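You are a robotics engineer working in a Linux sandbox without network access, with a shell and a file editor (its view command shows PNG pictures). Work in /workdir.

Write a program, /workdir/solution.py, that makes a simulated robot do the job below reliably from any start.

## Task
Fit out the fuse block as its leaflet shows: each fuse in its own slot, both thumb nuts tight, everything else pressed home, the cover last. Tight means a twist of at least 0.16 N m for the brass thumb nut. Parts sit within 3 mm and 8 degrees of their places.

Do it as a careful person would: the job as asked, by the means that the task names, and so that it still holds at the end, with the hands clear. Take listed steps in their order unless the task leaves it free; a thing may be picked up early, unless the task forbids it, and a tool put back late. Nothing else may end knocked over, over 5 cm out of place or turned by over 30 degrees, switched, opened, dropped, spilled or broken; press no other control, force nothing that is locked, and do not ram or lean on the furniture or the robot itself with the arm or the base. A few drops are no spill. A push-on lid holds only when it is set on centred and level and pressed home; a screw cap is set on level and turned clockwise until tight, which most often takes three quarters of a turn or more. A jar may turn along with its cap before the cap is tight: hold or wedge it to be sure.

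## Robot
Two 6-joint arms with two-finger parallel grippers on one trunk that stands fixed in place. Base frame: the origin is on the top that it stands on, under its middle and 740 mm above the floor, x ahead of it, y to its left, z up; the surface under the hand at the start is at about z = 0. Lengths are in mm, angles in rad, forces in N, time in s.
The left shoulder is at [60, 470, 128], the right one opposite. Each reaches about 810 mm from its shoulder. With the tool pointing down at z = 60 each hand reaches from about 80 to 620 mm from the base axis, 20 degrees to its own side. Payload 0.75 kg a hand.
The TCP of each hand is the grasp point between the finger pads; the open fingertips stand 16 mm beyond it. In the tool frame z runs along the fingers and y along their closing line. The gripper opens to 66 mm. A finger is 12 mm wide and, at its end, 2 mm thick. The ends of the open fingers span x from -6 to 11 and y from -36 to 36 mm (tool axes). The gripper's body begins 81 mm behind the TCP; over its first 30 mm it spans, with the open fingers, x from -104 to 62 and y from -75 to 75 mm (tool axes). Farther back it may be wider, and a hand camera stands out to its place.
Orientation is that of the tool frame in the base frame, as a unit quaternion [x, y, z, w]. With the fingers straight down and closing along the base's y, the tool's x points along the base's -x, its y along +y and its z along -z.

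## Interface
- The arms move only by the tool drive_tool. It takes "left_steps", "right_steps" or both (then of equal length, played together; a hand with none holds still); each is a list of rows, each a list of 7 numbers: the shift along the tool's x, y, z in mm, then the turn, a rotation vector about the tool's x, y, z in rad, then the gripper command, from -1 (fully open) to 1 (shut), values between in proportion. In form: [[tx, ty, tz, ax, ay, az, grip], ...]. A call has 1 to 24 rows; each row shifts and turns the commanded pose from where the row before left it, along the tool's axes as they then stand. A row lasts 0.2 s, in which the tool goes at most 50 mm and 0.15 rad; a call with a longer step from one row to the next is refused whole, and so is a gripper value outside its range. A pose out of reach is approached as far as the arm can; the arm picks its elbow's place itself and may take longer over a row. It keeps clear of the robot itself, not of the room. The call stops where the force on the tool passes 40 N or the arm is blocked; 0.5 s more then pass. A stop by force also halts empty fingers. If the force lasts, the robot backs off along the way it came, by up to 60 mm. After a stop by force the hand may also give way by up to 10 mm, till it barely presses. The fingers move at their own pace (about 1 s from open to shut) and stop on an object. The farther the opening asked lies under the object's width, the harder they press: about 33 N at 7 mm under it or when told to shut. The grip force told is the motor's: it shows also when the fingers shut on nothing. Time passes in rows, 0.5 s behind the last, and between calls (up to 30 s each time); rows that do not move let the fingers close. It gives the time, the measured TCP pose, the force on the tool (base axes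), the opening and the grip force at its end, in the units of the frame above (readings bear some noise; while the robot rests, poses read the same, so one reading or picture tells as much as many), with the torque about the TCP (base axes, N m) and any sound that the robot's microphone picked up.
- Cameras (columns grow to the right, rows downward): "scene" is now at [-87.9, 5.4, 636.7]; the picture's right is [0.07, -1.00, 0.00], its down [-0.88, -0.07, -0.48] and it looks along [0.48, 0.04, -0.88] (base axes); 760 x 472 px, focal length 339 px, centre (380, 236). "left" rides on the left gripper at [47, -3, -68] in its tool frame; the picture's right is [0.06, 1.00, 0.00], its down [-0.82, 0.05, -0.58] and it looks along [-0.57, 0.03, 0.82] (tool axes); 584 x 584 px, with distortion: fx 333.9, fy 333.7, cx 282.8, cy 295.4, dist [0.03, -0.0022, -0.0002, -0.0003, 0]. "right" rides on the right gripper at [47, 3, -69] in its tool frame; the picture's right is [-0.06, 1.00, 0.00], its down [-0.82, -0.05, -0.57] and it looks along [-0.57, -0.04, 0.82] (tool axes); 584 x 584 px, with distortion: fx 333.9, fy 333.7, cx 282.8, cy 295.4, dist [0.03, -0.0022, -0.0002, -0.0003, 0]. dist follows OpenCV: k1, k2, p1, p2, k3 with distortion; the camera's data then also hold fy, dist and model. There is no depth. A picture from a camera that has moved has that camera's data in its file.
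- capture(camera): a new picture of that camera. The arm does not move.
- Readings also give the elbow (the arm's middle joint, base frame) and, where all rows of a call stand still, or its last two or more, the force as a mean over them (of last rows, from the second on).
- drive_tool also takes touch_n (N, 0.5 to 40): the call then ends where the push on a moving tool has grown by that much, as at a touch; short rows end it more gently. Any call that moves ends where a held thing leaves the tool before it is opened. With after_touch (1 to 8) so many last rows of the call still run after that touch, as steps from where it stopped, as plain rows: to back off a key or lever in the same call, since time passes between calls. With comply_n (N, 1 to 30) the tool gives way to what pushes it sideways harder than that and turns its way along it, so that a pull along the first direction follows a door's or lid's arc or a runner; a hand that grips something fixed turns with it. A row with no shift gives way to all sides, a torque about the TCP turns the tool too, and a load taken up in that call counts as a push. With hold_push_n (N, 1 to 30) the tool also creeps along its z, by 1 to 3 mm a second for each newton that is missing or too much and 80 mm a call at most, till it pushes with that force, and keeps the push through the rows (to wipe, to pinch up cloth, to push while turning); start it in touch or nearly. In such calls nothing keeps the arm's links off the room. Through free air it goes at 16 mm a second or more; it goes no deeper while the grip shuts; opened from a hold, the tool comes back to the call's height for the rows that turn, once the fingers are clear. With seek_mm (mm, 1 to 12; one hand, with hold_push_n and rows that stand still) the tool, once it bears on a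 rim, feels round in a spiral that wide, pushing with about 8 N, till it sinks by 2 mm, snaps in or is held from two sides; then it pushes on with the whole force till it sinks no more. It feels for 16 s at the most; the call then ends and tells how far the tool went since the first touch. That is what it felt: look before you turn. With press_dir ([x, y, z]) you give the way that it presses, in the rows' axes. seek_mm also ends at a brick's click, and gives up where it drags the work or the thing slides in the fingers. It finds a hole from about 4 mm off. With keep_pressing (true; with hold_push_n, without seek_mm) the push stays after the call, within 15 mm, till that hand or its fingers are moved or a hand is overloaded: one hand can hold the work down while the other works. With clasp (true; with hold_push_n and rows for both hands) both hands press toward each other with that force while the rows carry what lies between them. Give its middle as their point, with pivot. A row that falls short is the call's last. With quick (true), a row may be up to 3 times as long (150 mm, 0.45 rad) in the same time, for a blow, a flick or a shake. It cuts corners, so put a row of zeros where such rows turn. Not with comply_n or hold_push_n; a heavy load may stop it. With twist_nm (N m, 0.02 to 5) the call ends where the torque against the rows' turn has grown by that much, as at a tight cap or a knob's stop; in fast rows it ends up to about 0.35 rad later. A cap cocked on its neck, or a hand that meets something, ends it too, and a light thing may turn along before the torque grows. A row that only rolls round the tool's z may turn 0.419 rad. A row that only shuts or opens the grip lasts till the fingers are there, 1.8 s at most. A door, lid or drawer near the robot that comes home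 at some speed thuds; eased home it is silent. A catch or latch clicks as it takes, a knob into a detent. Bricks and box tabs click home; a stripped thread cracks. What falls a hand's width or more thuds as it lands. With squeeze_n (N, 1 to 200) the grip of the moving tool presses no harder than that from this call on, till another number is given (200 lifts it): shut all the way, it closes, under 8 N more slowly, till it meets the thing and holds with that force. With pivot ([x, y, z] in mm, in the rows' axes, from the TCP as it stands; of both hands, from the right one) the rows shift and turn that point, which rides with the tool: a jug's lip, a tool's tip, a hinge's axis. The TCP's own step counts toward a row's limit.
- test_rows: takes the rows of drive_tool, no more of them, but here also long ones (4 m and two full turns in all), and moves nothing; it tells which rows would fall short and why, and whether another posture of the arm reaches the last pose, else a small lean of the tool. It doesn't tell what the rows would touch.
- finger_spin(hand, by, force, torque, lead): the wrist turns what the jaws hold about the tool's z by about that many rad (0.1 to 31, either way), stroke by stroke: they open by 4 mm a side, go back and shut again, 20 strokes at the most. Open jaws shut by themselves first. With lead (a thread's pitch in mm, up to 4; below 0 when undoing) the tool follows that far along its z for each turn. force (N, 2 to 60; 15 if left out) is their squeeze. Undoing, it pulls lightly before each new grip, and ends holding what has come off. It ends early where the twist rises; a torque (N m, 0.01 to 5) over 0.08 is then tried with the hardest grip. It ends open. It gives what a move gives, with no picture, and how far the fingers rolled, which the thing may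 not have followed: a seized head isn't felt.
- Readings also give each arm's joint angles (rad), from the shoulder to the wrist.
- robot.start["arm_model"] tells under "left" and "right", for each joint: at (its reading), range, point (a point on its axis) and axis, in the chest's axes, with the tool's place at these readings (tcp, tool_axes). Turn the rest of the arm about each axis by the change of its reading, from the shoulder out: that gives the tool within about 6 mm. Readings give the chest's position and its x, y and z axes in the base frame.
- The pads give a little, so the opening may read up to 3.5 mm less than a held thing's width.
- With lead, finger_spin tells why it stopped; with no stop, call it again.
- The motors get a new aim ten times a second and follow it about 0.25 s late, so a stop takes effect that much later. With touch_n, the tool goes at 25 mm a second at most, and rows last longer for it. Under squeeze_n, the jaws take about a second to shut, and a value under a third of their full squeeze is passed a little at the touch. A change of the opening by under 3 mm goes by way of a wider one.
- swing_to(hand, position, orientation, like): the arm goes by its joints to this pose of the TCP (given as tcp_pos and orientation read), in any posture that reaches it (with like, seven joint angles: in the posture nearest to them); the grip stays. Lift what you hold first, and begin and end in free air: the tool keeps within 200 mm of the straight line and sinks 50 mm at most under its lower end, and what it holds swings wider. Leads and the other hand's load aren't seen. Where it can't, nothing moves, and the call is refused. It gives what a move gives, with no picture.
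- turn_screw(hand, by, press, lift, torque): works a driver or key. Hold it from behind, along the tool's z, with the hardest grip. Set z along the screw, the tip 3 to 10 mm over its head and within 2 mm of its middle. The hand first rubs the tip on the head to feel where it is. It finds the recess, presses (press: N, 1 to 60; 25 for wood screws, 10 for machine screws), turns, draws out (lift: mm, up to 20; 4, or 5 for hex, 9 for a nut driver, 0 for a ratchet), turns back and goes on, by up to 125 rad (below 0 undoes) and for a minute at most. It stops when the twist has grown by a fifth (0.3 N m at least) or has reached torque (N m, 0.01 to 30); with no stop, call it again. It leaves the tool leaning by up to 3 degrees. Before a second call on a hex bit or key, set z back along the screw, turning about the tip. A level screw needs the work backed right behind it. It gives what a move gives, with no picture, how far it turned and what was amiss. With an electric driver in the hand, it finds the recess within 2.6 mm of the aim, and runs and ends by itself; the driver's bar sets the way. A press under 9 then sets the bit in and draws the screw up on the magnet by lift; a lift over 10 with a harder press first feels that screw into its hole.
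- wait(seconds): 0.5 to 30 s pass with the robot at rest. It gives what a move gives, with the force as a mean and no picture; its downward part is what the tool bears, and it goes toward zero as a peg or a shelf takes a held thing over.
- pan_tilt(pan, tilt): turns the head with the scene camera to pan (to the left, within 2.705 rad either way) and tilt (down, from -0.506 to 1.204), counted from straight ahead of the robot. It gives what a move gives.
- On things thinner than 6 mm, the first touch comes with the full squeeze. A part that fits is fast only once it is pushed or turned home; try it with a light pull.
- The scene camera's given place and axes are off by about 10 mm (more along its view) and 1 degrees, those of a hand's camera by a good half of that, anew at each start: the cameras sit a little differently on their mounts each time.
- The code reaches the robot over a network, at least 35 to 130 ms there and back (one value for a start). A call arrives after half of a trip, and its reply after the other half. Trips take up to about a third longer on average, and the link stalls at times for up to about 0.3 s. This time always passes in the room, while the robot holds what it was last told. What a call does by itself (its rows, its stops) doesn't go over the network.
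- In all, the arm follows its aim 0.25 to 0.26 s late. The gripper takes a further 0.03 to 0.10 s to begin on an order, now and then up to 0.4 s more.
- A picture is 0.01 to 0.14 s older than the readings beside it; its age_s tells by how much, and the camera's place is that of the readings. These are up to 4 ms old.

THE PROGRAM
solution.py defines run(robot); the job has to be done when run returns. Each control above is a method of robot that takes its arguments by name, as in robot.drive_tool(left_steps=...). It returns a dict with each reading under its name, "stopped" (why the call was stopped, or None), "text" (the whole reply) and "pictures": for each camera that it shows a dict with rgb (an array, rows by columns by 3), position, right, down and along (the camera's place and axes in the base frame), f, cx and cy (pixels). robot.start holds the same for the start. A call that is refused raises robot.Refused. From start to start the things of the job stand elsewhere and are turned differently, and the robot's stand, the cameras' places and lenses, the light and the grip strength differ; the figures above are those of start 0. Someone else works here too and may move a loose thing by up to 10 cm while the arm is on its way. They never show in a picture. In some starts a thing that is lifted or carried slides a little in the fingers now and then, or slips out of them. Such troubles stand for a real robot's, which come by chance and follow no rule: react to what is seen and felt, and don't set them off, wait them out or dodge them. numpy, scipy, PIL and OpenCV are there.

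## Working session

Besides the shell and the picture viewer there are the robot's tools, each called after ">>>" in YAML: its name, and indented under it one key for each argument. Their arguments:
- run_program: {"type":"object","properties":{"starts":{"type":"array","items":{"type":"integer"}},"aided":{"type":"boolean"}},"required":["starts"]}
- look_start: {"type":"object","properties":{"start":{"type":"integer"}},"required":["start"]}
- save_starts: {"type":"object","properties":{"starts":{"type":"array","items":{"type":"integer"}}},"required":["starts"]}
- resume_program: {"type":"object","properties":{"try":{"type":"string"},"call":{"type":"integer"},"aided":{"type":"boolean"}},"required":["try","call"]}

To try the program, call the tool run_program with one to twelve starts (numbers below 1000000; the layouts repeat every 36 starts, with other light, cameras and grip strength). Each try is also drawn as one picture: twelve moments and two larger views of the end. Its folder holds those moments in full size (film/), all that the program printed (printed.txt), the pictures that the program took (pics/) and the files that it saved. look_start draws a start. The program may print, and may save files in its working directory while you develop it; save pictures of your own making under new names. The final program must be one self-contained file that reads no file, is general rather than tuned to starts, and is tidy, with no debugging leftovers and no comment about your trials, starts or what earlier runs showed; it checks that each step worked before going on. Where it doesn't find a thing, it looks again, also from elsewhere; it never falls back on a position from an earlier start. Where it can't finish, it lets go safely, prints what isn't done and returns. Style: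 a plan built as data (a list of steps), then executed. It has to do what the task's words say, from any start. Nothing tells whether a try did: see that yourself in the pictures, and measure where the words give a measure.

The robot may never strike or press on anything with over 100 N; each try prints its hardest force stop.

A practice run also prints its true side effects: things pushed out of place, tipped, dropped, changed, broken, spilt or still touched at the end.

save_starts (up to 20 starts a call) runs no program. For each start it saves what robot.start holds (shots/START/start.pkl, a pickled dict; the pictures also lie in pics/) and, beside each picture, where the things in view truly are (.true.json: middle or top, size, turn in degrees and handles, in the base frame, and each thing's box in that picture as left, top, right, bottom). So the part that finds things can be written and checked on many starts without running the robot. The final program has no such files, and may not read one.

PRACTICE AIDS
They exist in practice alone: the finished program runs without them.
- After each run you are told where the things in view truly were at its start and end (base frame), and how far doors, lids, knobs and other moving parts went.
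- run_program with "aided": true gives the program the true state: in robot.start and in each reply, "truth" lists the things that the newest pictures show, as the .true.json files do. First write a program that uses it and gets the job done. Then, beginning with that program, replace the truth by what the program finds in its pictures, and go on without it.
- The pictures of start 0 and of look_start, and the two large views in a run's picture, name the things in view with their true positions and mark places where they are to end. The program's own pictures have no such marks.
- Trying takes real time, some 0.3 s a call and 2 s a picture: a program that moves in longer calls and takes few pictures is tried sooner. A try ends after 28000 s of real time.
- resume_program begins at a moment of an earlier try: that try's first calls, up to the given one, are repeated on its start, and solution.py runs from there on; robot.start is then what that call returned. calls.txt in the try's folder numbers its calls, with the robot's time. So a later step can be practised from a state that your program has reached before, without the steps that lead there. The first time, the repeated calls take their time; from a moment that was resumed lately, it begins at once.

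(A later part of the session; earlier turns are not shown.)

View /workdir/runs/037_start246/film.png

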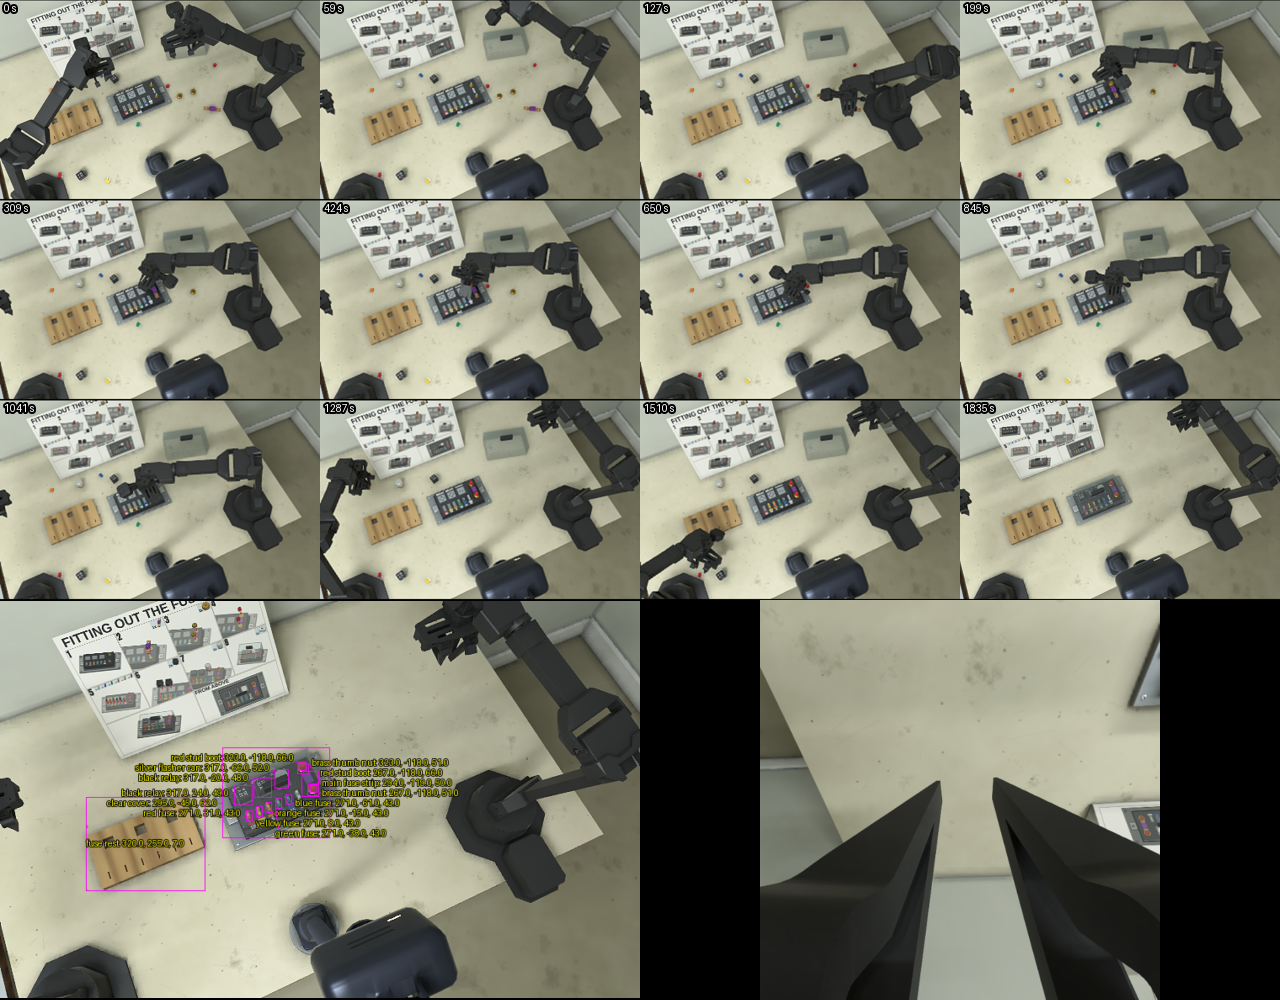

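```bash
cd /workdir && ls runs/037_start246 runs/037_start246/film | head -40; ls runs/037_start246/pics | wc -l; head -c 1500 runs/037_start246/calls.txt; echo
```

```text
runs/037_start246:
calls.txt
film
film.png
pics
printed.txt
solution.py

runs/037_start246/film:
00_0s.png
01_59s.png
02_127s.png
03_199s.png
04_309s.png
05_424s.png
06_650s.png
07_845s.png
08_1041s.png
09_1287s.png
10_1510s.png
11_1835s.png
238
1 1.6 s swing_to
2 3.1 s swing_to
3 6.8 s drive_tool
4 6.8 s capture
5 10.1 s drive_tool
6 10.2 s capture
7 15.5 s drive_tool
8 15.5 s capture
9 18.9 s drive_tool
10 18.9 s capture
11 22.7 s drive_tool
12 22.7 s capture
13 26.8 s drive_tool
14 30.1 s drive_tool
15 30.1 s capture
16 33.5 s drive_tool
17 33.5 s capture
18 38.9 s drive_tool
19 38.9 s capture
20 42.2 s drive_tool
21 42.3 s capture
22 46.0 s drive_tool
23 46.1 s capture
24 50.6 s drive_tool
25 50.7 s capture
26 52.9 s drive_tool
27 52.9 s capture
28 55.1 s drive_tool
29 55.2 s capture
30 59.0 s drive_tool
31 59.0 s capture
32 61.7 s drive_tool
33 61.7 s capture
34 64.7 s drive_tool
35 67.6 s drive_tool
36 67.6 s capture
37 69.8 s drive_tool
38 69.8 s capture
39 72.1 s drive_tool
40 72.1 s capture
41 75.9 s drive_tool
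42 76.0 s capture
43 78.6 s drive_tool
44 78.7 s capture
45 111.6 s drive_tool
46 114.3 s drive_tool
47 114.4 s capture
48 119.2 s drive_tool
49 119.3 s capture
50 121.9 s test_rows
51 122.0 s test_rows
52 122.0 s test_rows
53 122.0 s test_rows
54 122.1 s test_rows
55 122.2 s test_rows
56 123.5 s drive_tool
57 127.1 s drive_tool
58 127.1 s capture
59 129.0 s drive_tool
60 130.2 s drive_tool
61 131.7 s drive_tool
62 132.7 s drive_tool
63 133.4 s drive_tool
64 135.0 s drive_tool
65 140.3 s drive_tool
66 140.3 s capture
67 142.2 s drive_tool
68 143.2 s drive_tool
69 144.9 s drive_tool
70 146.3 s drive_tool
71 147.6 s drive_tool
72 149.0 s drive_tool
73 150.3 s drive_tool
74 151.3 s drive_tool
75 152.2 s 
```

```bash
cd /workdir && ls runs/037_start246/pics | grep png | tail -14; python3 - <<'E'
import glob,cv2,numpy as np
fs=sorted(glob.glob('/workdir/runs/037_start246/pics/*.png'),key=lambda f:int(f.split('/')[-1].split('_')[0]))[-8:]
ims=[]
for f in fs:
    im=cv2.resize(cv2.imread(f),(480,480)); cv2.putText(im,f.split('/')[-1],(5,20),0,0.6,(0,255,255),2); ims.append(im)
cv2.imwrite('/workdir/view/a.png',np.vstack([np.hstack(ims[:4]),np.hstack(ims[4:])]))
E
```

```text
835_left.png
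838_left.png
850_left.png
854_left.png
863_left.png
880_right.png
882_right.png
884_right.png
886_right.png
889_left.png
891_left.png
973_left.png
987_left.png
990_left.png
```

View /workdir/view/a.png

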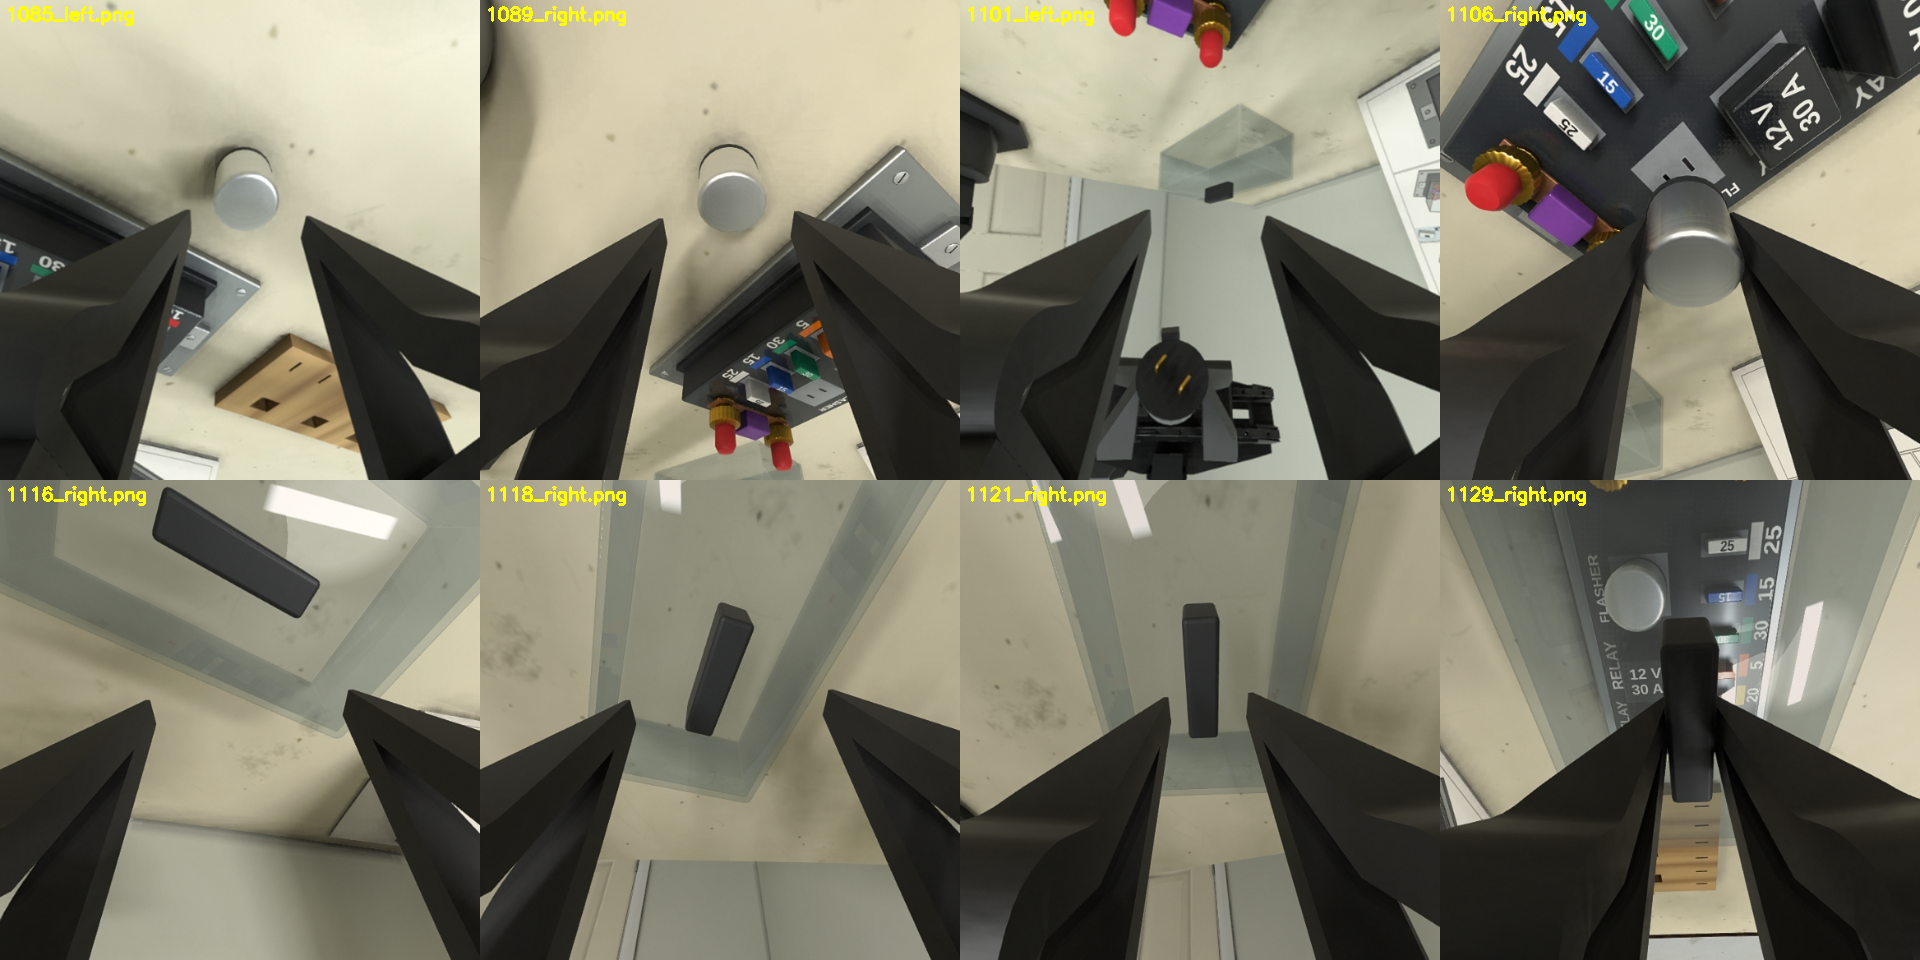

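```bash
cd /workdir && cut -d' ' -f4- runs/037_start246/calls.txt | cut -c1-60 | sort | uniq -c | sort -rn | head -12; for d in runs/036_start*; do echo $d; grep "stroke 200" $d/out.txt | grep True | cut -c1-130 | tail -7; done 2>/dev/null | head -60; grep -n "def roll" -A14 solution.py
```

```text
    862 drive_tool
    116 capture
     84 test_rows
     17 swing_to
runs/036_start218
 292  507.6 stroke 200 0.23 10.847 [-0.33 -0.26 -0.74] 22.3 -0.1 True 
 296  511.8 stroke 200 0.23 4.753 [ 0.54 -0.07 -0.65] 21.8 -0.26 True 
 300  516.4 stroke 200 0.23 5.234 [ 1.66 -0.06 -0.54] 21.8 -0.21 True 
 513  841.7 stroke 200 0.23 10.465 [-0.09 -0.53  0.51] 21.7 -0.18 True 
 517  846.9 stroke 200 0.23 11.313 [-0.16 -0.72  0.64] 21.8 -0.23 True 
 521  852.6 stroke 200 0.23 12.441 [-0.32 -0.68  0.6 ] 21.8 -0.21 True 
runs/036_start219
 296  547.3 stroke 200 0.215 20.924 [-2.71 -1.84  1.14] 22.4 -0.07 True 
 303  558.9 stroke 200 0.215 20.594 [-2.19 -1.61  1.43] 22.0 -0.07 True 
 310  570.3 stroke 200 0.215 21.482 [-2.31 -1.76  0.42] 22.1 -0.14 True 
 517  907.6 stroke 200 0.23 23.159 [ 0.22 -1.25  0.97] 22.1 -0.1 True 
 521  915.2 stroke 200 0.23 25.119 [ 0.29 -1.18  1.05] 22.1 -0.14 True 
 525  919.6 stroke 200 0.23 2.523 [ 0.06 -0.44  0.65] 22.4 -0.12 True 
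runs/036_start234
 340  660.8 stroke 200 0.215 26.887 [-1.27 -1.83  1.59] 22.1 -0.15 True 
 344  665.5 stroke 200 0.215 1.249 [-0.76 -0.08  1.5 ] 22.5 -0.14 True 
 348  669.7 stroke 200 0.215 1.636 [-0.75 -0.14  1.61] 21.8 -0.13 True 
 557 1037.4 stroke 200 0.23 14.616 [ 0.22 -1.28  0.4 ] 22.2 -0.08 True 
 561 1044.2 stroke 200 0.23 13.328 [-0.74 -1.62  0.5 ] 21.9 0.01 True 
 565 1051.2 stroke 200 0.23 14.209 [-1.14 -1.75  0.6 ] 22.2 -0.17 True 
runs/036_start235
 297  539.8 stroke 200 0.23 45.406 [-2.06 -4.05  0.53] 22.2 -0.09 True 
 304  550.2 stroke 200 0.23 16.035 [-1.19 -0.82  1.36] 21.8 0.0 True 
 308  556.3 stroke 200 0.23 15.237 [-0.09 -0.88  1.65] 22.2 -0.03 True 
 520  899.7 stroke 200 0.23 32.267 [-0.03 -1.58  0.94] 22.2 -0.01 True 
 524  903.9 stroke 200 0.23 3.38 [ 0.49 -0.    1.04] 22.2 0.06 True 
 528  907.9 stroke 200 0.23 3.417 [ 0.45 -0.21  1.13] 22.3 -0.12 True 
runs/036_start236
 255  463.6 stroke 200 0.23 16.563 [-1.2  -1.07  2.08] 22.0 -0.06 True 
 259  470.8 stroke 200 0.23 18.117 [-0.95 -0.97  1.8 ] 22.0 -0.04 True 
 263  478.1 stroke 200 0.23 21.241 [-0.77 -1.09  2.28] 22.1 0.04 True 
 454  786.7 stroke 200 0.23 14.871 [ 1.69 -0.47  1.04] 21.8 -0.09 True 
 461  797.5 stroke 200 0.23 16.929 [-0.36 -1.08 -0.04] 21.9 -0.17 True 
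 465  803.8 stroke 200 0.23 17.562 [-0.65 -0.9  -0.25] 22.1 -0.16 True 
runs/036_start239
 290  505.8 stroke 200 0.215 8.766 [-1.04 -0.41  1.01] 22.2 -0.07 True 
 294  510.3 stroke 200 0.215 2.582 [-2.02  0.02  1.12] 22.1 -0.18 True 
 301  519.0 stroke 200 0.215 3.271 [-0.59 -0.19  1.91] 22.0 -0.21 True 
 520  859.0 stroke 200 0.23 16.472 [-0.54 -1.02  1.99] 22.1 -0.13 True 
 524  864.8 stroke 200 0.23 17.614 [ 0.32 -0.73  2.29] 21.9 -0.24 True 
 528  871.6 stroke 200 0.23 19.361 [ 0.16 -0.84  2.46] 21.6 -0.11 True 
runs/036_start240
 297  530.2 stroke 200 0.23 44.484 [-1.44 -3.04  0.84] 22.3 -0.08 True 
 333  596.2 stroke 200 0.2 18.846 [-1.3  -1.14  1.73] 22.3 -0.03 True 
 337  603.3 stroke 200 0.2 19.071 [-1.2  -0.86  1.83] 22.4 -0.06 True 
 341  610.3 stroke 200 0.2 19.777 [-0.44 -0.64  1.89] 22.2 -0.12 True 
 577  948.2 stroke 200 0.23 20.696 [ 0.33 -0.53 -0.52] 22.3 -0.14 True 
 581  955.4 stroke 200 0.23 21.769 [ 0.42 -0.69 -0.24] 22.1 -0.09 True 
 585  963.2 stroke 200 0.23 22.67 [ 0.59 -0.38 -0.53] 22.3 -0.07 True 
runs/036_start241
 309  530.0 stroke 200 0.215 23.052 [-2.47 -1.96  0.26] 22.2 -0.09 True 
 316  542.1 stroke 200 0.215 24.706 [-2.27 -1.93  2.05] 22.2 -0.11 True 
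 324  555.0 stroke 200 0.215 26.405 [-1.27 -1.64  0.76] 22.3 -0.02 True 
 545  901.2 stroke 200 0.23 18.539 [2.   0.33 0.84] 22.1 -0.07 True 
 553  913.1 stroke 200 0.23 20.274 [ 0.08 -0.58  1.31] 22.1 -0.1 True 
 557  920.5 stroke 200 0.23 22.217 [ 0.12 -0.6   1.24] 21.9 -0.08 True 
runs/036_start244
 295  526.6 stroke 200 0.23 11.206 [-2.02 -1.18  1.83] 22.0 0.0 True 
 299  532.4 stroke 200 0.23 11.855 [-2.4  -1.25  1.91] 22.0 -0.2 True 
346:    def roll(self, angle, step, **options):
347-        """Rolls the tool about its z in rows of that step. Gives the reason for a stop, or None."""
348-        count = int(abs(angle) / step) + 1
349-        aim = self.q + self.lag + np.eye(6)[5] * angle * self.chain.sense
350-        return self.play([[0.0] * 5 + [float(angle / count), self.grip]] * count, aim, **options)
351-
352-    def follow(self, path, rest=1):
353-        """Travels through the postures."""
354-        if self.adrift:
355-            self.swing(self.q)
356-        self.bias = np.zeros(6)
357-        self.check(self.drive([q + self.expected_lag(q, 0) for q in path], rest))
358-        if self.miss(self.pose(path[-1])) > 40:
359-            self.lose_aim()
360-            raise Setback(f"the {self.side} arm falls short")
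```

```bash
cd /workdir && python3 - <<'E'
import glob,cv2,numpy as np
ims=[]
for s in range(246,256):
    f=sorted(glob.glob(f'/workdir/runs/037_start{s}/film/*.png'))[-1]
    im=cv2.imread(f); print(im.shape,end=' ')
    im=cv2.resize(im,(640,int(640*im.shape[0]/im.shape[1]))); cv2.putText(im,str(s),(5,25),0,0.8,(0,255,255),2); ims.append(im)
ims+= [np.zeros_like(ims[0])]*2
cv2.imwrite('/workdir/view/a.png',np.vstack([np.hstack(ims[i:i+3]) for i in range(0,12,3)]))
E
```

```text
(400, 640, 3) (400, 640, 3) (400, 640, 3) (400, 640, 3) (400, 640, 3) (400, 640, 3) (400, 640, 3) (400, 640, 3) (400, 640, 3) (400, 640, 3) 
```

View /workdir/view/a.png

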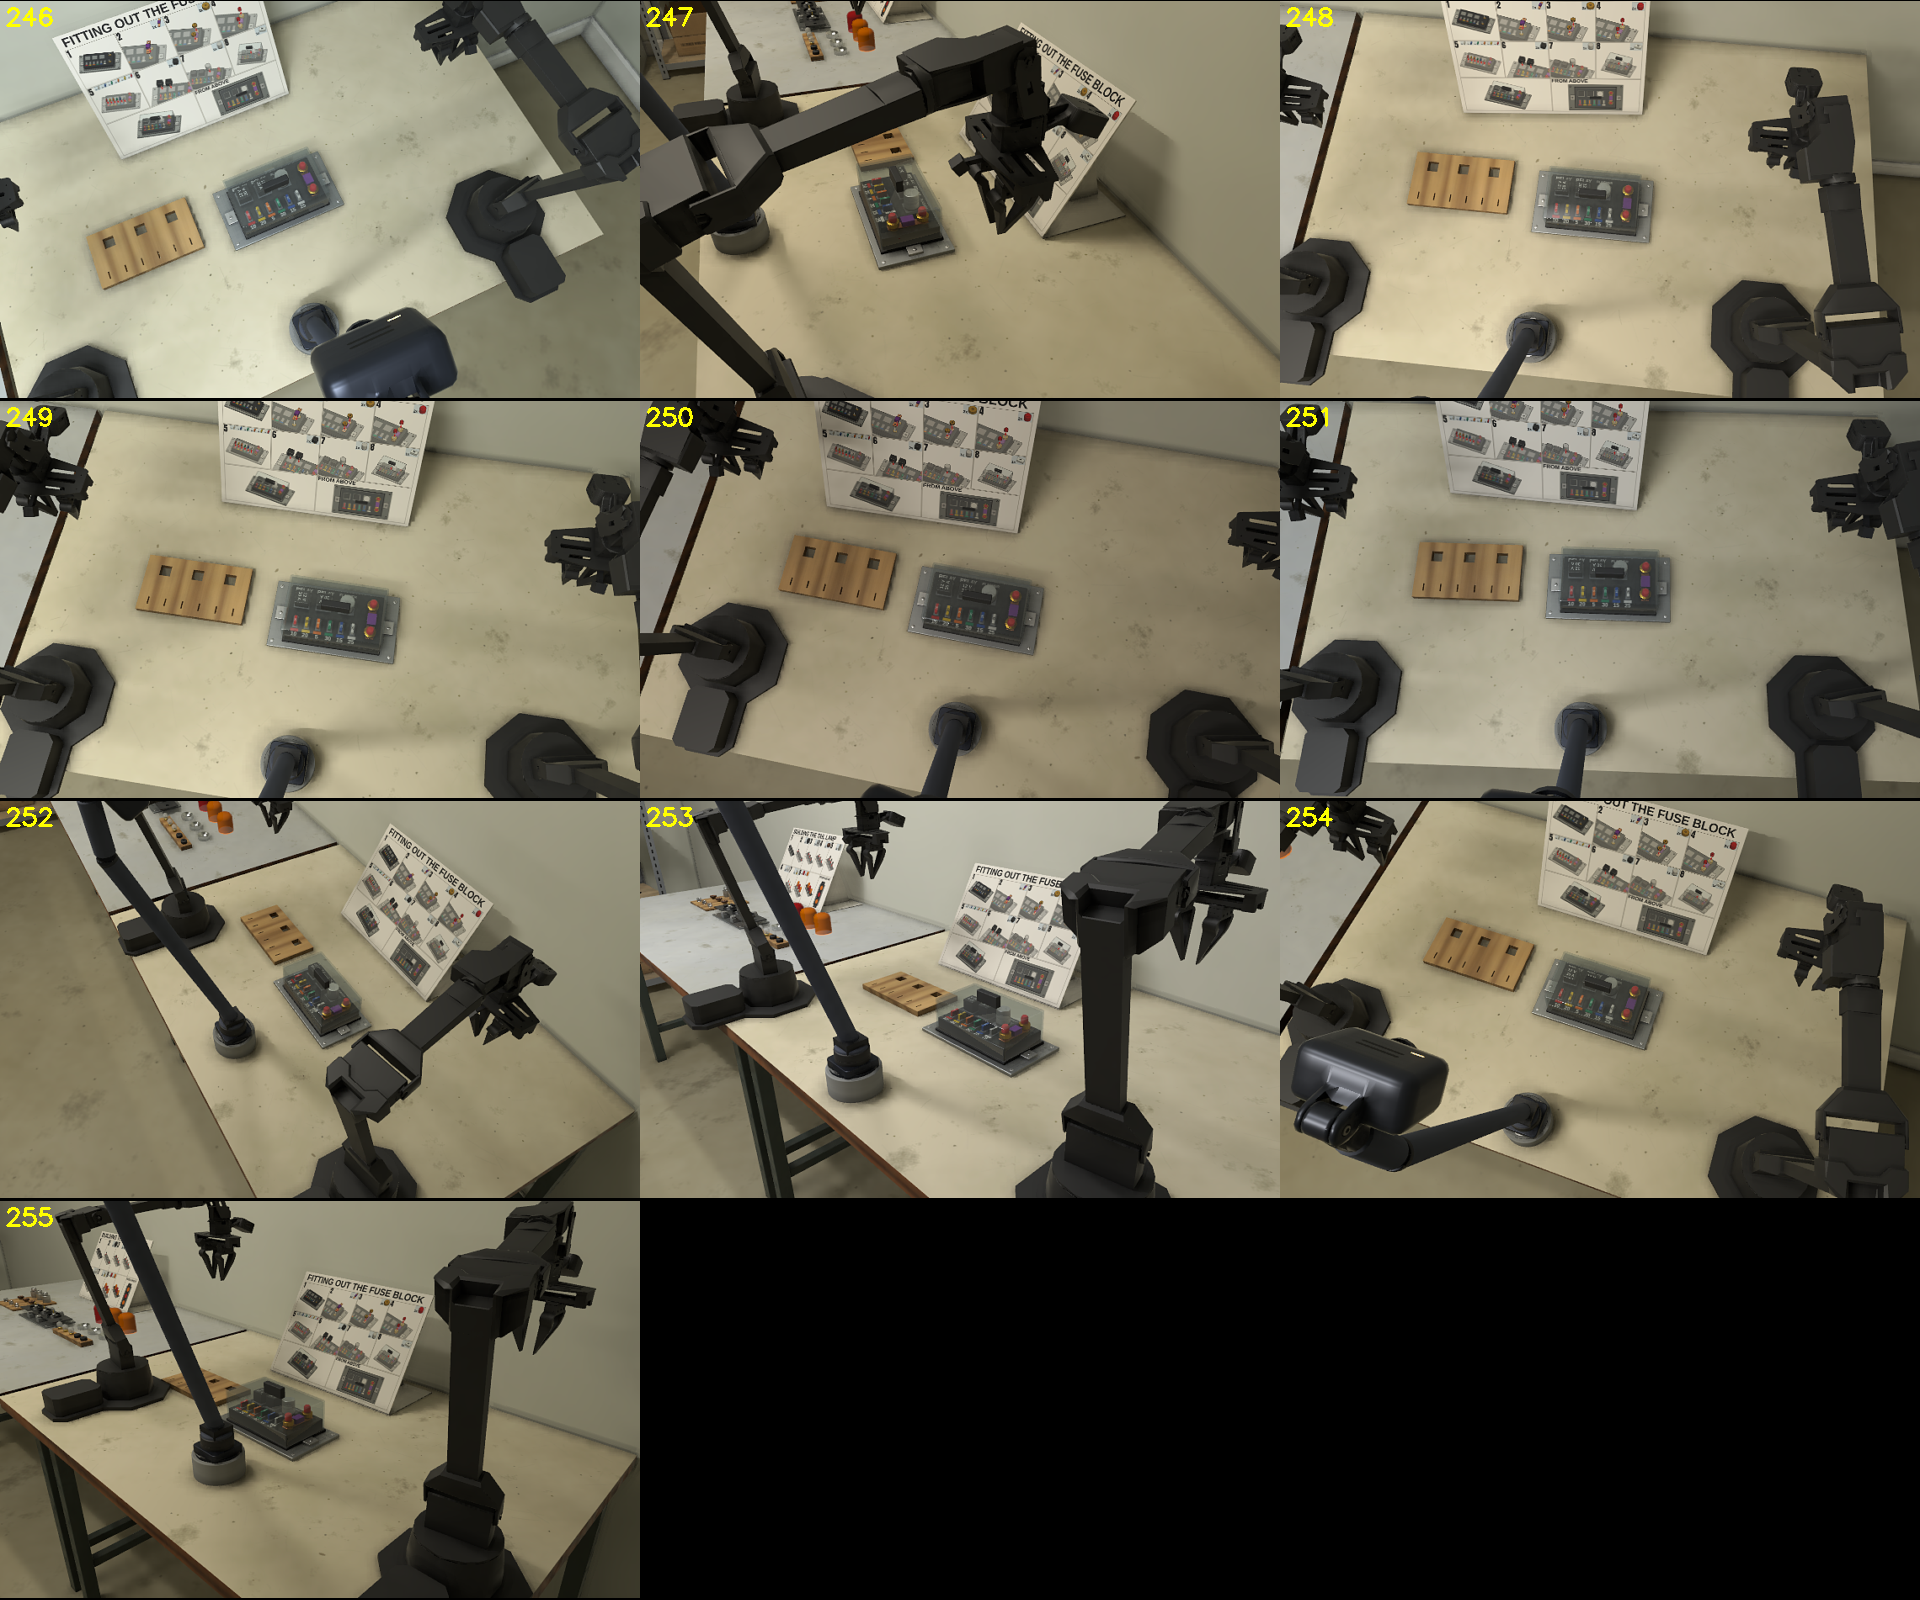

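```bash
cd /workdir && cp solution.py final_037.py; cat dev/rep.py | head -70; cat dev/t7.py; cat dev/harness.py | head -120
```

```text
"""offline access to a run: states, arms, views"""
import sys, glob, importlib, pickle, lib, fb
from fb import *
from off import crop, show, tile, plane
class R_: pass
class Run:
    def __init__(s,name):
        s.d=name if name.startswith('/') else sorted(glob.glob(f'/workdir/runs/*{name}'))[-1]
        s.log={n:(nm,kw,r) for n,nm,kw,r in lib.read_log(s.d)}; s.states=fb._read(s.d+'/states.pkl')
        r=R_(); r.start=s.log[min(s.log)][2]; r.Refused=Exception
        s.bench=Bench(r,[]); s.at(0)
    def at(s,n):
        st=[x for x in s.states if x['n']<=n] or s.states[:1]
        fb.restore(s.bench,st[-1])
        k=max([m for m in s.log if m<=n and 'left_tcp_pos' in s.log[m][2]],default=min(s.log))
        for a in s.bench.arms: a.read(s.log[k][2])
        return s.bench
    def view(s,n):
        b=s.at(n); (c,p),=s.log[n][2]['pictures'].items(); p=dict(p); p['rgb']=cv2.imread(f'{s.d}/raw/{n:04d}_{c}.png')[...,::-1].copy()
        a=b.arms[c=='right']; return View(p,a,a.q)
    def pics(s,a=1,b=10**9): return [n for n in s.log if s.log[n][0]=='capture' and a<=n<=b]
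    def truth(s,n,name=''): return [t for t in s.log[n][2].get('truth',[]) if name in t['name']]
def full(v,z=1,gam=.7): return cv2.resize(np.uint8((v.rgb[::-1,::-1]/255.)**gam*255),None,fx=z,fy=z,interpolation=cv2.INTER_AREA)
from rep import *
import sys
R=Run(sys.argv[1])
last=None
for n in sorted(R.log):
    t=R.truth(n,sys.argv[2])
    if t and (t[0]['centre'],t[0]['tilt'],t[0]['yaw'])!=last: last=(t[0]['centre'],t[0]['tilt'],t[0]['yaw']); print(n,R.log[n][0],R.log[n][2].get('clock'),last)
# ---- development harness
import os, pickle, time, traceback, json, resource
np.set_printoptions(precision=2, suppress=True, linewidth=250)
_S = dict(n=0, clock=0.0, out=None, t0=time.time(), resume=None, limit=3200)
_KINDS = {k.name: k for k in [STRIP, NUT, BOOT, RELAY, FLASHER, COVER, *FUSES]}

def note(*a):
    if _S['out']: print(f"{_S['n']:4d} {_S['clock']:6.1f}", *[round(float(x), 3) if isinstance(x, float) else x for x in a], file=_S['out'], flush=True)

def note_truth(hold, view):
    mid = apply(view.hand @ hold.held, (hold.kind.corners.min(0) + hold.kind.corners.max(0)) / 2)
    ts = [t for t in _S.get('truth') or [] if norm(np.array(t['centre']) - mid) < 25]
    for t in ts[:1]: note('   truth', t['name'], np.array(t['centre']) - mid, t['tilt'], t['yaw'])

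def checkpoint(fitter, remaining):
    b = fitter.bench
    note('=====', remaining[0], 'cpu', round(time.process_time()), 'real', round(time.time() - _S['t0']), 'MB', resource.getrusage(0).ru_maxrss // 1024)
    st = dict(n=_S['n'], clock=_S['clock'], left=len(remaining), block=b.block, fixed=b.fixed, cover=b.cover, loose=[k.name for k in b.loose],
              strays=[k.name for k in b.strays], hints=[(h.kind.name, h.score, h.point) for h in b.hints],
              arms=[{k: v for k, v in a.__dict__.items() if k not in ('robot', 'chain', 'reply')} for a in b.arms])
    if _S.get('save', True):
        with open('states.pkl', 'ab') as f: pickle.dump(st, f)

def _read(path):
    out = []
    with open(path, 'rb') as f:
        while True:
            try: out.append(pickle.load(f))
            except Exception: return out

def restore(b, st):
    b.calibration.block, b.fixed, b.cover = st['block'], list(st['fixed']), st['cover']
    b.loose = [_KINDS[n] for n in st['loose']]; b.strays = {_KINDS[n] for n in st['strays']}
    b.hints = [Hint(_KINDS[n], s, p) for n, s, p in st['hints']]
    for a, d in zip(b.arms, st['arms']): a.__dict__.update(d)

class Log:
    def __init__(self, robot, start):
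        self.robot, self.start, self.Refused = robot, start, robot.Refused
        self.f = open('log.pkl', 'wb'); self.dump('start', {}, start)
    def dump(self, name, kw, r):
        q = dict(r)
        q['pictures'] = {c: {k: (v if k != 'rgb' else None) for k, v in p.items()} for c, p in r.get('pictures', {}).items()}
        for c, p in r.get('pictures', {}).items():
            if p['rgb'] is not None:
                os.makedirs('raw', exist_ok=True); cv2.imwrite(f"raw/{_S['n']:04d}_{c}.png", p['rgb'][..., ::-1])
        pickle.dump((_S['n'], name, kw, q), self.f); self.f.flush()
    def __getattr__(self, name):
        def call(**kw):
            _S['n'] += 1
            if _S['clock'] > _S['limit']: raise TimeoutError('sim clock limit')
            try: r = getattr(self.robot, name)(**kw)
            except self.Refused as e:
                note('REFUSED', name, str(e)[:150]); self.dump(name, kw, dict(refused=str(e))); raise
            _S['clock'] = r.get('clock', _S['clock']); self.dump(name, kw, r); _S['truth'] = r.get('truth')
            if r.get('stopped') and 'torque' not in r['stopped'] and 'sank' not in r['stopped']: note('STOP', r['stopped'][:130])
            if r.get('heard') and r['heard'] != 'snap': note('HEARD', r['heard'])
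            return r
        return call

def start_from(st):
    global PLAN
    calibrate, take_stock = Bench.calibrate, Bench.take_stock
    Bench.calibrate = lambda self: restore(self, st); Bench.take_stock = lambda self: None
    PLAN = PLAN[len(PLAN) - st['left']:]
    _S['n'], _S['clock'] = st['n'], st['clock']

_run = run
def run(robot):
    _S['out'] = open('out.txt', 'w'); start = robot.start
    if start['clock'] > 5:
        d = open('/workdir/resume.txt').read().strip()
        st = min(_read(d + '/states.pkl'), key=lambda s: abs(s['clock'] - start['clock']))
        start = {**_read(d + '/log.pkl')[0][3], **{k: v for k, v in start.items() if k != 'pictures'}}
        start_from(st)
    only = (lambda d: d.get(os.getcwd().split('start')[-1], d.get('*')))(json.load(open('/workdir/only.json'))) if os.path.exists('/workdir/only.json') else None
    job = _run
    if only and only[0] == 'drop':
        job = partial(drop_test, names=only[1:]); _S['limit'] = 900
    elif only:
        global PLAN, identify
        _S['limit'] = 500 + 200 * sum(any(s.kind.name.startswith(o) for o in only) for s in PLAN); real_identify = identify
        def identify(kind, views, point, ground, screens, stray):
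            if kind in FUSES and any(('boot' in t['name'] or 'nut' in t['name']) and apart(np.array(t['centre']), point) < 14 for t in _S.get('truth') or []): return None
            return real_identify(kind, views, point, ground, screens, stray)
        everything = [s.kind for s in PLAN]; init = Bench.__init__
        Bench.__init__ = lambda self, robot, kinds: init(self, robot, everything)
        PLAN = [s for s in PLAN if any(s.kind.name.startswith(o) for o in only)]
    try: job(Log(robot, start))
    except TimeoutError: note('TIMEOUT'); print('TIMEOUT')
    except Exception:
        note('CRASH', traceback.format_exc()); raise
    note('END', 'cpu', round(time.process_time()), 'real', round(time.time() - _S['t0']))

# ---- cases for offline tuning, and the drop test
_look, _identify = Arm.look, identify
def _tagged(self):
    v = _look(self); v.n = _S['n']; return v
Arm.look = _tagged
_TRUE = {'cover': 'clear cover', 'thumb nut': 'brass thumb nut', 'stud boot': 'red stud boot', 'relay': 'black relay', 'flasher': 'silver flasher can'}
def _true(kind, point, r=30):
    return min([t for t in _S.get('truth') or [] if t['name'] == _TRUE.get(kind.name, kind.name) and apart(np.array(t['centre']), point) < r],
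               key=lambda t: apart(np.array(t['centre']), point), default=None)
def identify(kind, views, point, ground, screens, stray):
    pose = _identify(kind, views, point, ground, screens, stray)
    if _S['out']:
        t = _true(kind, point)
        with open('cases.pkl', 'ab') as f: pickle.dump(([v.n for v in views], kind.name, point, t), f)
        note('  ident', len(views), None if pose is None else round(np.degrees(np.arccos(np.clip(pose[2, 2], -1, 1)))), 'true', t and (t['centre'], t['tilt']))
    return pose

def drop_test(robot, names):
    bench = Bench(robot, [s.kind for s in PLAN]); fitter = Fitter(bench); rnd = np.random.default_rng(int(os.getcwd().split('start')[-1]))
    bench.calibrate(); bench.take_stock()
    for name in names:
        step = next(s for s in PLAN if s.kind.name.startswith(name)); kind, seat = step.kind, bench.block @ step.seat
        checkpoint(fitter, [step]); dropped = False
        for _ in range(6):
            try:
                fitter.fetch(kind, bench.find(kind), seat); hold = fitter.hold; arm = hold.arm
```

```bash
cd /workdir && sed -n '/^# -.* the arm/,/^# -.* \(seeing\|vision\|pictures\|cam\)/p' solution.py | head -5; cat src/p2_arm.py | sed -n 95,284p; ls runs | grep -E "^02[01]"
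```

```text
        return self.chain.pose((self.q if q is None else q) + self.offsets)

    def solve(self, pose):
        """The readings at which the hand has the pose; None if it is out of reach or beyond a joint's range."""
        q = self.chain.solve(pose)
        return None if q is None or self.leeway(q - self.offsets) < 0.03 else q - self.offsets

    def leeway(self, q):
        """How far the posture is from the joints' limits, from a folded elbow and from a straight wrist."""
        return min(np.min(q - self.chain.limits[:, 0]), np.min(self.chain.limits[:, 1] - q), 2.65 - q[2], q[4] - 0.1)

    def nearest(self, pose):
        """The readings for the pose, which is drawn toward the middle of the arm's range till it is in reach."""
        outward = (pose[:3, 3] - self.chain.shoulder) * [1, 1, 0]
        for pull in np.linspace(0, 350 - norm(outward), 20):
            q = self.solve(shift(*outward / norm(outward) * pull) @ pose)
            if q is not None:
                return q
        return None

    def from_foot(self, pose, opening):
        """How far the nearer finger stands from the axis of the arm's foot."""
        return apart(apply(pose, [[0, -opening / 2, 0], [0, opening / 2, 0]]), self.chain.shoulder).min()

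    def upward(self, pose):
        """The way up from the pose, for a mm of height. Near the arm's foot it leads outward too."""
        outward = (pose[:3, 3] - self.chain.shoulder) * [1, 1, 0]
        return outward / norm(outward) * np.clip((FOOT_BULGE + 30 - norm(outward)) / 20, 0, 0.7) + [0, 0, 1]

    def lifted(self, pose, height):
        near = np.clip(100 - pose[2, 3], 0, min(height, 60))
        return shift(*self.upward(pose) * near + [0, 0, height - near]) @ pose

    def admits(self, poses, opening):
        """Whether the arm's guard against meeting its own foot lets the open fingers go through the poses."""
        inward = (self.chain.shoulder - poses[-1][:3, 3]) * [1, 1, 0]
        poses = [shift(*1.5 * inward / norm(inward)) @ pose for pose in poses]
        stops = [self.nearest(pose) for pose in (self.lifted(self.pose(), 80), self.lifted(poses[0], 100), *poses)]
        if any(q is None for q in stops):
            return False
        aims = [self.q + self.lag] + [q + self.expected_lag(q, np.sign(q - stops[-2])) for q in stops]
        path = [self.chain.pose(a + (b - a) * share) for a, b in zip(aims, aims[1:]) for share in (0, 0.25, 0.5, 0.75)]
        path.append(self.chain.pose(aims[-1]))
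        rows = [row(inv(a) @ b, grip_for(opening)) for a, b in zip(path, path[1:])]
        try:
            text = self.robot.test_rows(**{self.side + "_steps": rows})["text"]
            note("admits", poses[-1][:3, 3], poses[-1][:3, 2], opening, round(self.from_foot(poses[-1], opening)), text[:150])  #DBG
            return "fall short" not in text
        except self.robot.Refused:
            return False

    def look(self):
        return View(self.robot.capture(camera=self.side)["pictures"][self.side], self, self.q)

    def rows(self, aims):
        """Rows that lead the commanded pose through the given joint aims."""
        rows, last = [], self.q + self.lag
        for aim in aims:
            if len(rows) and np.abs(aim - last).max() < 1e-6:
                continue
            for count in range(1, 60):
                poses = [self.chain.pose(last + (aim - last) * i / count) for i in range(count + 1)]
                steps = [inv(a) @ b for a, b in zip(poses, poses[1:])]
                if all(norm(s[:3, 3]) < 45 and norm(rotvec(s)) < 0.145 for s in steps):
                    break
            rows += [row(step, self.grip) for step in steps]
            last = aim
        return rows

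    def drive(self, aims, rest=0, **options):
        """Goes through the aims, then rests for some rows. Gives the reason for a stop, or None."""
        rows = self.rows(aims) + [[0.0] * 6 + [self.grip]] * rest
        return self.play(rows, aims[-1] if len(aims) else self.q + self.lag, **options)

    def play(self, rows, aim, **options):
        short = False
        for first in range(0, len(rows), 24):
            try:
                reply = self.robot.drive_tool(**{self.side + "_steps": rows[first:first + 24]}, **options)
            except self.robot.Refused as refusal:
                self.lose_aim()
                raise Setback(f"the {self.side} arm refuses a move: {refusal}") from refusal
            self.read(reply)
            short |= "out of reach" in reply["text"]
            if reply["stopped"]:
                self.lose_aim()
                return reply["stopped"]
        self.lag = aim - self.q
        if short:
            note("out of reach", reply["text"][reply["text"].find("out of reach"):][:170].split("\n")[0])  #DBG
            self.lose_aim()
        return None

    def lose_aim(self):
        self.bias, self.adrift = np.zeros(6), True
        self.lag = self.expected_lag(self.q, 0)

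    def set_opening(self, opening, **options):
        self.grip = grip_for(opening)
        return self.drive([], rest=1, **options)

    def expected_lag(self, q, direction):
        """How far each joint trails its aim: by its sag, and by its friction in the direction of travel."""
        reach = norm((self.chain.frames(q)[4][:3, 3] - self.chain.shoulder)[:2])
        sag = np.array([0, -0.047 * reach, -10.5, 0, 0, 0])
        friction = np.array([4.5, 0.028 * reach, 9.0, 2.5, 2.0, 4.0])
        return (sag + friction * direction) / 1000 + self.bias

    def swing(self, q):
        """Goes to the joint angles by the joints, which also makes the commanded pose known."""
        self.bias = np.zeros(6)
        aim = q + self.expected_lag(q, 0)
        pose = self.chain.pose(aim)
        try:
            self.read(self.robot.swing_to(hand=self.side, position=pose[:3, 3].tolist(),
                                          orientation=Rotation.from_matrix(pose[:3, :3]).as_quat().tolist(),
                                          like=np.insert(aim, 2, 0).tolist()))
            self.lag, self.adrift = aim - self.q, False
        except self.robot.Refused:
            self.lose_aim()

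    def move(self, pose, speed=25.0, learn=True):
        """One steady move to the pose, leading each joint by its lag."""
        goal = self.nearest(pose)
        if goal is None or np.abs(goal - self.q).max() > 1:
            raise Setback(f"the {self.side} arm is at the end of its range")
        before, way = self.q, goal - self.q
        direction = np.sign(way) * (np.abs(way) > [0.001, 0.0015, 0.002, 0.002, 0.002, 0.004])
        lead = self.expected_lag(goal, direction)
        count = int(np.clip(norm(gap(self.pose(), pose) * LEVER) / (0.2 * speed) + 1.5, 1, 20))
        self.check(self.drive([before + lead + way * i / count for i in range(count + 1)]))
        if learn:
            self.bias += 0.5 * np.abs(direction) * np.clip(goal - self.q, -0.01, 0.01)

    def rise(self, height):
        self.move(self.lifted(self.pose(), height), 70, learn=False)

    def miss(self, pose):
        """How far the TCP lies from the pose, the height counting less."""
        return norm((self.pose() - pose)[:3, 3] * [1, 1, 0.3])

    def settle(self, pose, tolerance=1.1):
        """Moves through free air to the pose, and again while the TCP lies beyond the tolerance."""
        for count in range(6):
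            if self.adrift:
                self.swing(self.q)
            self.move(pose)
            if self.miss(pose) < (tolerance if count < 2 else 2.2):
                return
            self.adrift = self.miss(pose) > 5
        raise Setback(f"the {self.side} hand does not settle where it is sent")

    def press(self, force):
        """Bears down where the tool stands, beyond the joints' friction."""
        load = self.chain.jacobian(self.q)[2] * -force / STIFFNESS
        self.drive([self.q + load + self.expected_lag(self.q, np.array([0, 1, 0, 0, 0, 0]) * (force > 0))], rest=1)

    def seek(self, force, width):
        """Feels round for a hole below, and pushes into it."""
        if not self.drive([], 2, hold_push_n=force, seek_mm=width, press_dir=(-self.pose()[2, :3]).tolist()):
            self.swing(self.q)

    def roll(self, angle, step, **options):
        """Rolls the tool about its z in rows of that step. Gives the reason for a stop, or None."""
        count = int(abs(angle) / step) + 1
        aim = self.q + self.lag + np.eye(6)[5] * angle * self.chain.sense
        return self.play([[0.0] * 5 + [float(angle / count), self.grip]] * count, aim, **options)

    def follow(self, path, rest=1):
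        """Travels through the postures."""
        if self.adrift:
            self.swing(self.q)
        self.bias = np.zeros(6)
        self.check(self.drive([q + self.expected_lag(q, 0) for q in path], rest))
        if self.miss(self.pose(path[-1])) > 40:
            note("fell far short", self.side, gap(self.pose(), self.pose(path[-1])), path[-1])  #DBG
            self.lose_aim()
            raise Setback(f"the {self.side} arm falls short")
        if norm(gap(self.pose(), self.pose(path[-1])) * LEVER) > 20:
            note("fell short", self.side, gap(self.pose(), self.pose(path[-1])), path[-1])  #DBG
            self.swing(path[-1])

    @property
    def snapped(self):
        """Whether a part was heard to snap in, and not to pop out after that."""
        return self.sounds.rfind("snap") > self.sounds.rfind("pop")

    def check(self, stop):
        if stop:
            raise Setback(f"the {self.side} arm {stop.split(';')[0]}")
020_start0
021_start0
```

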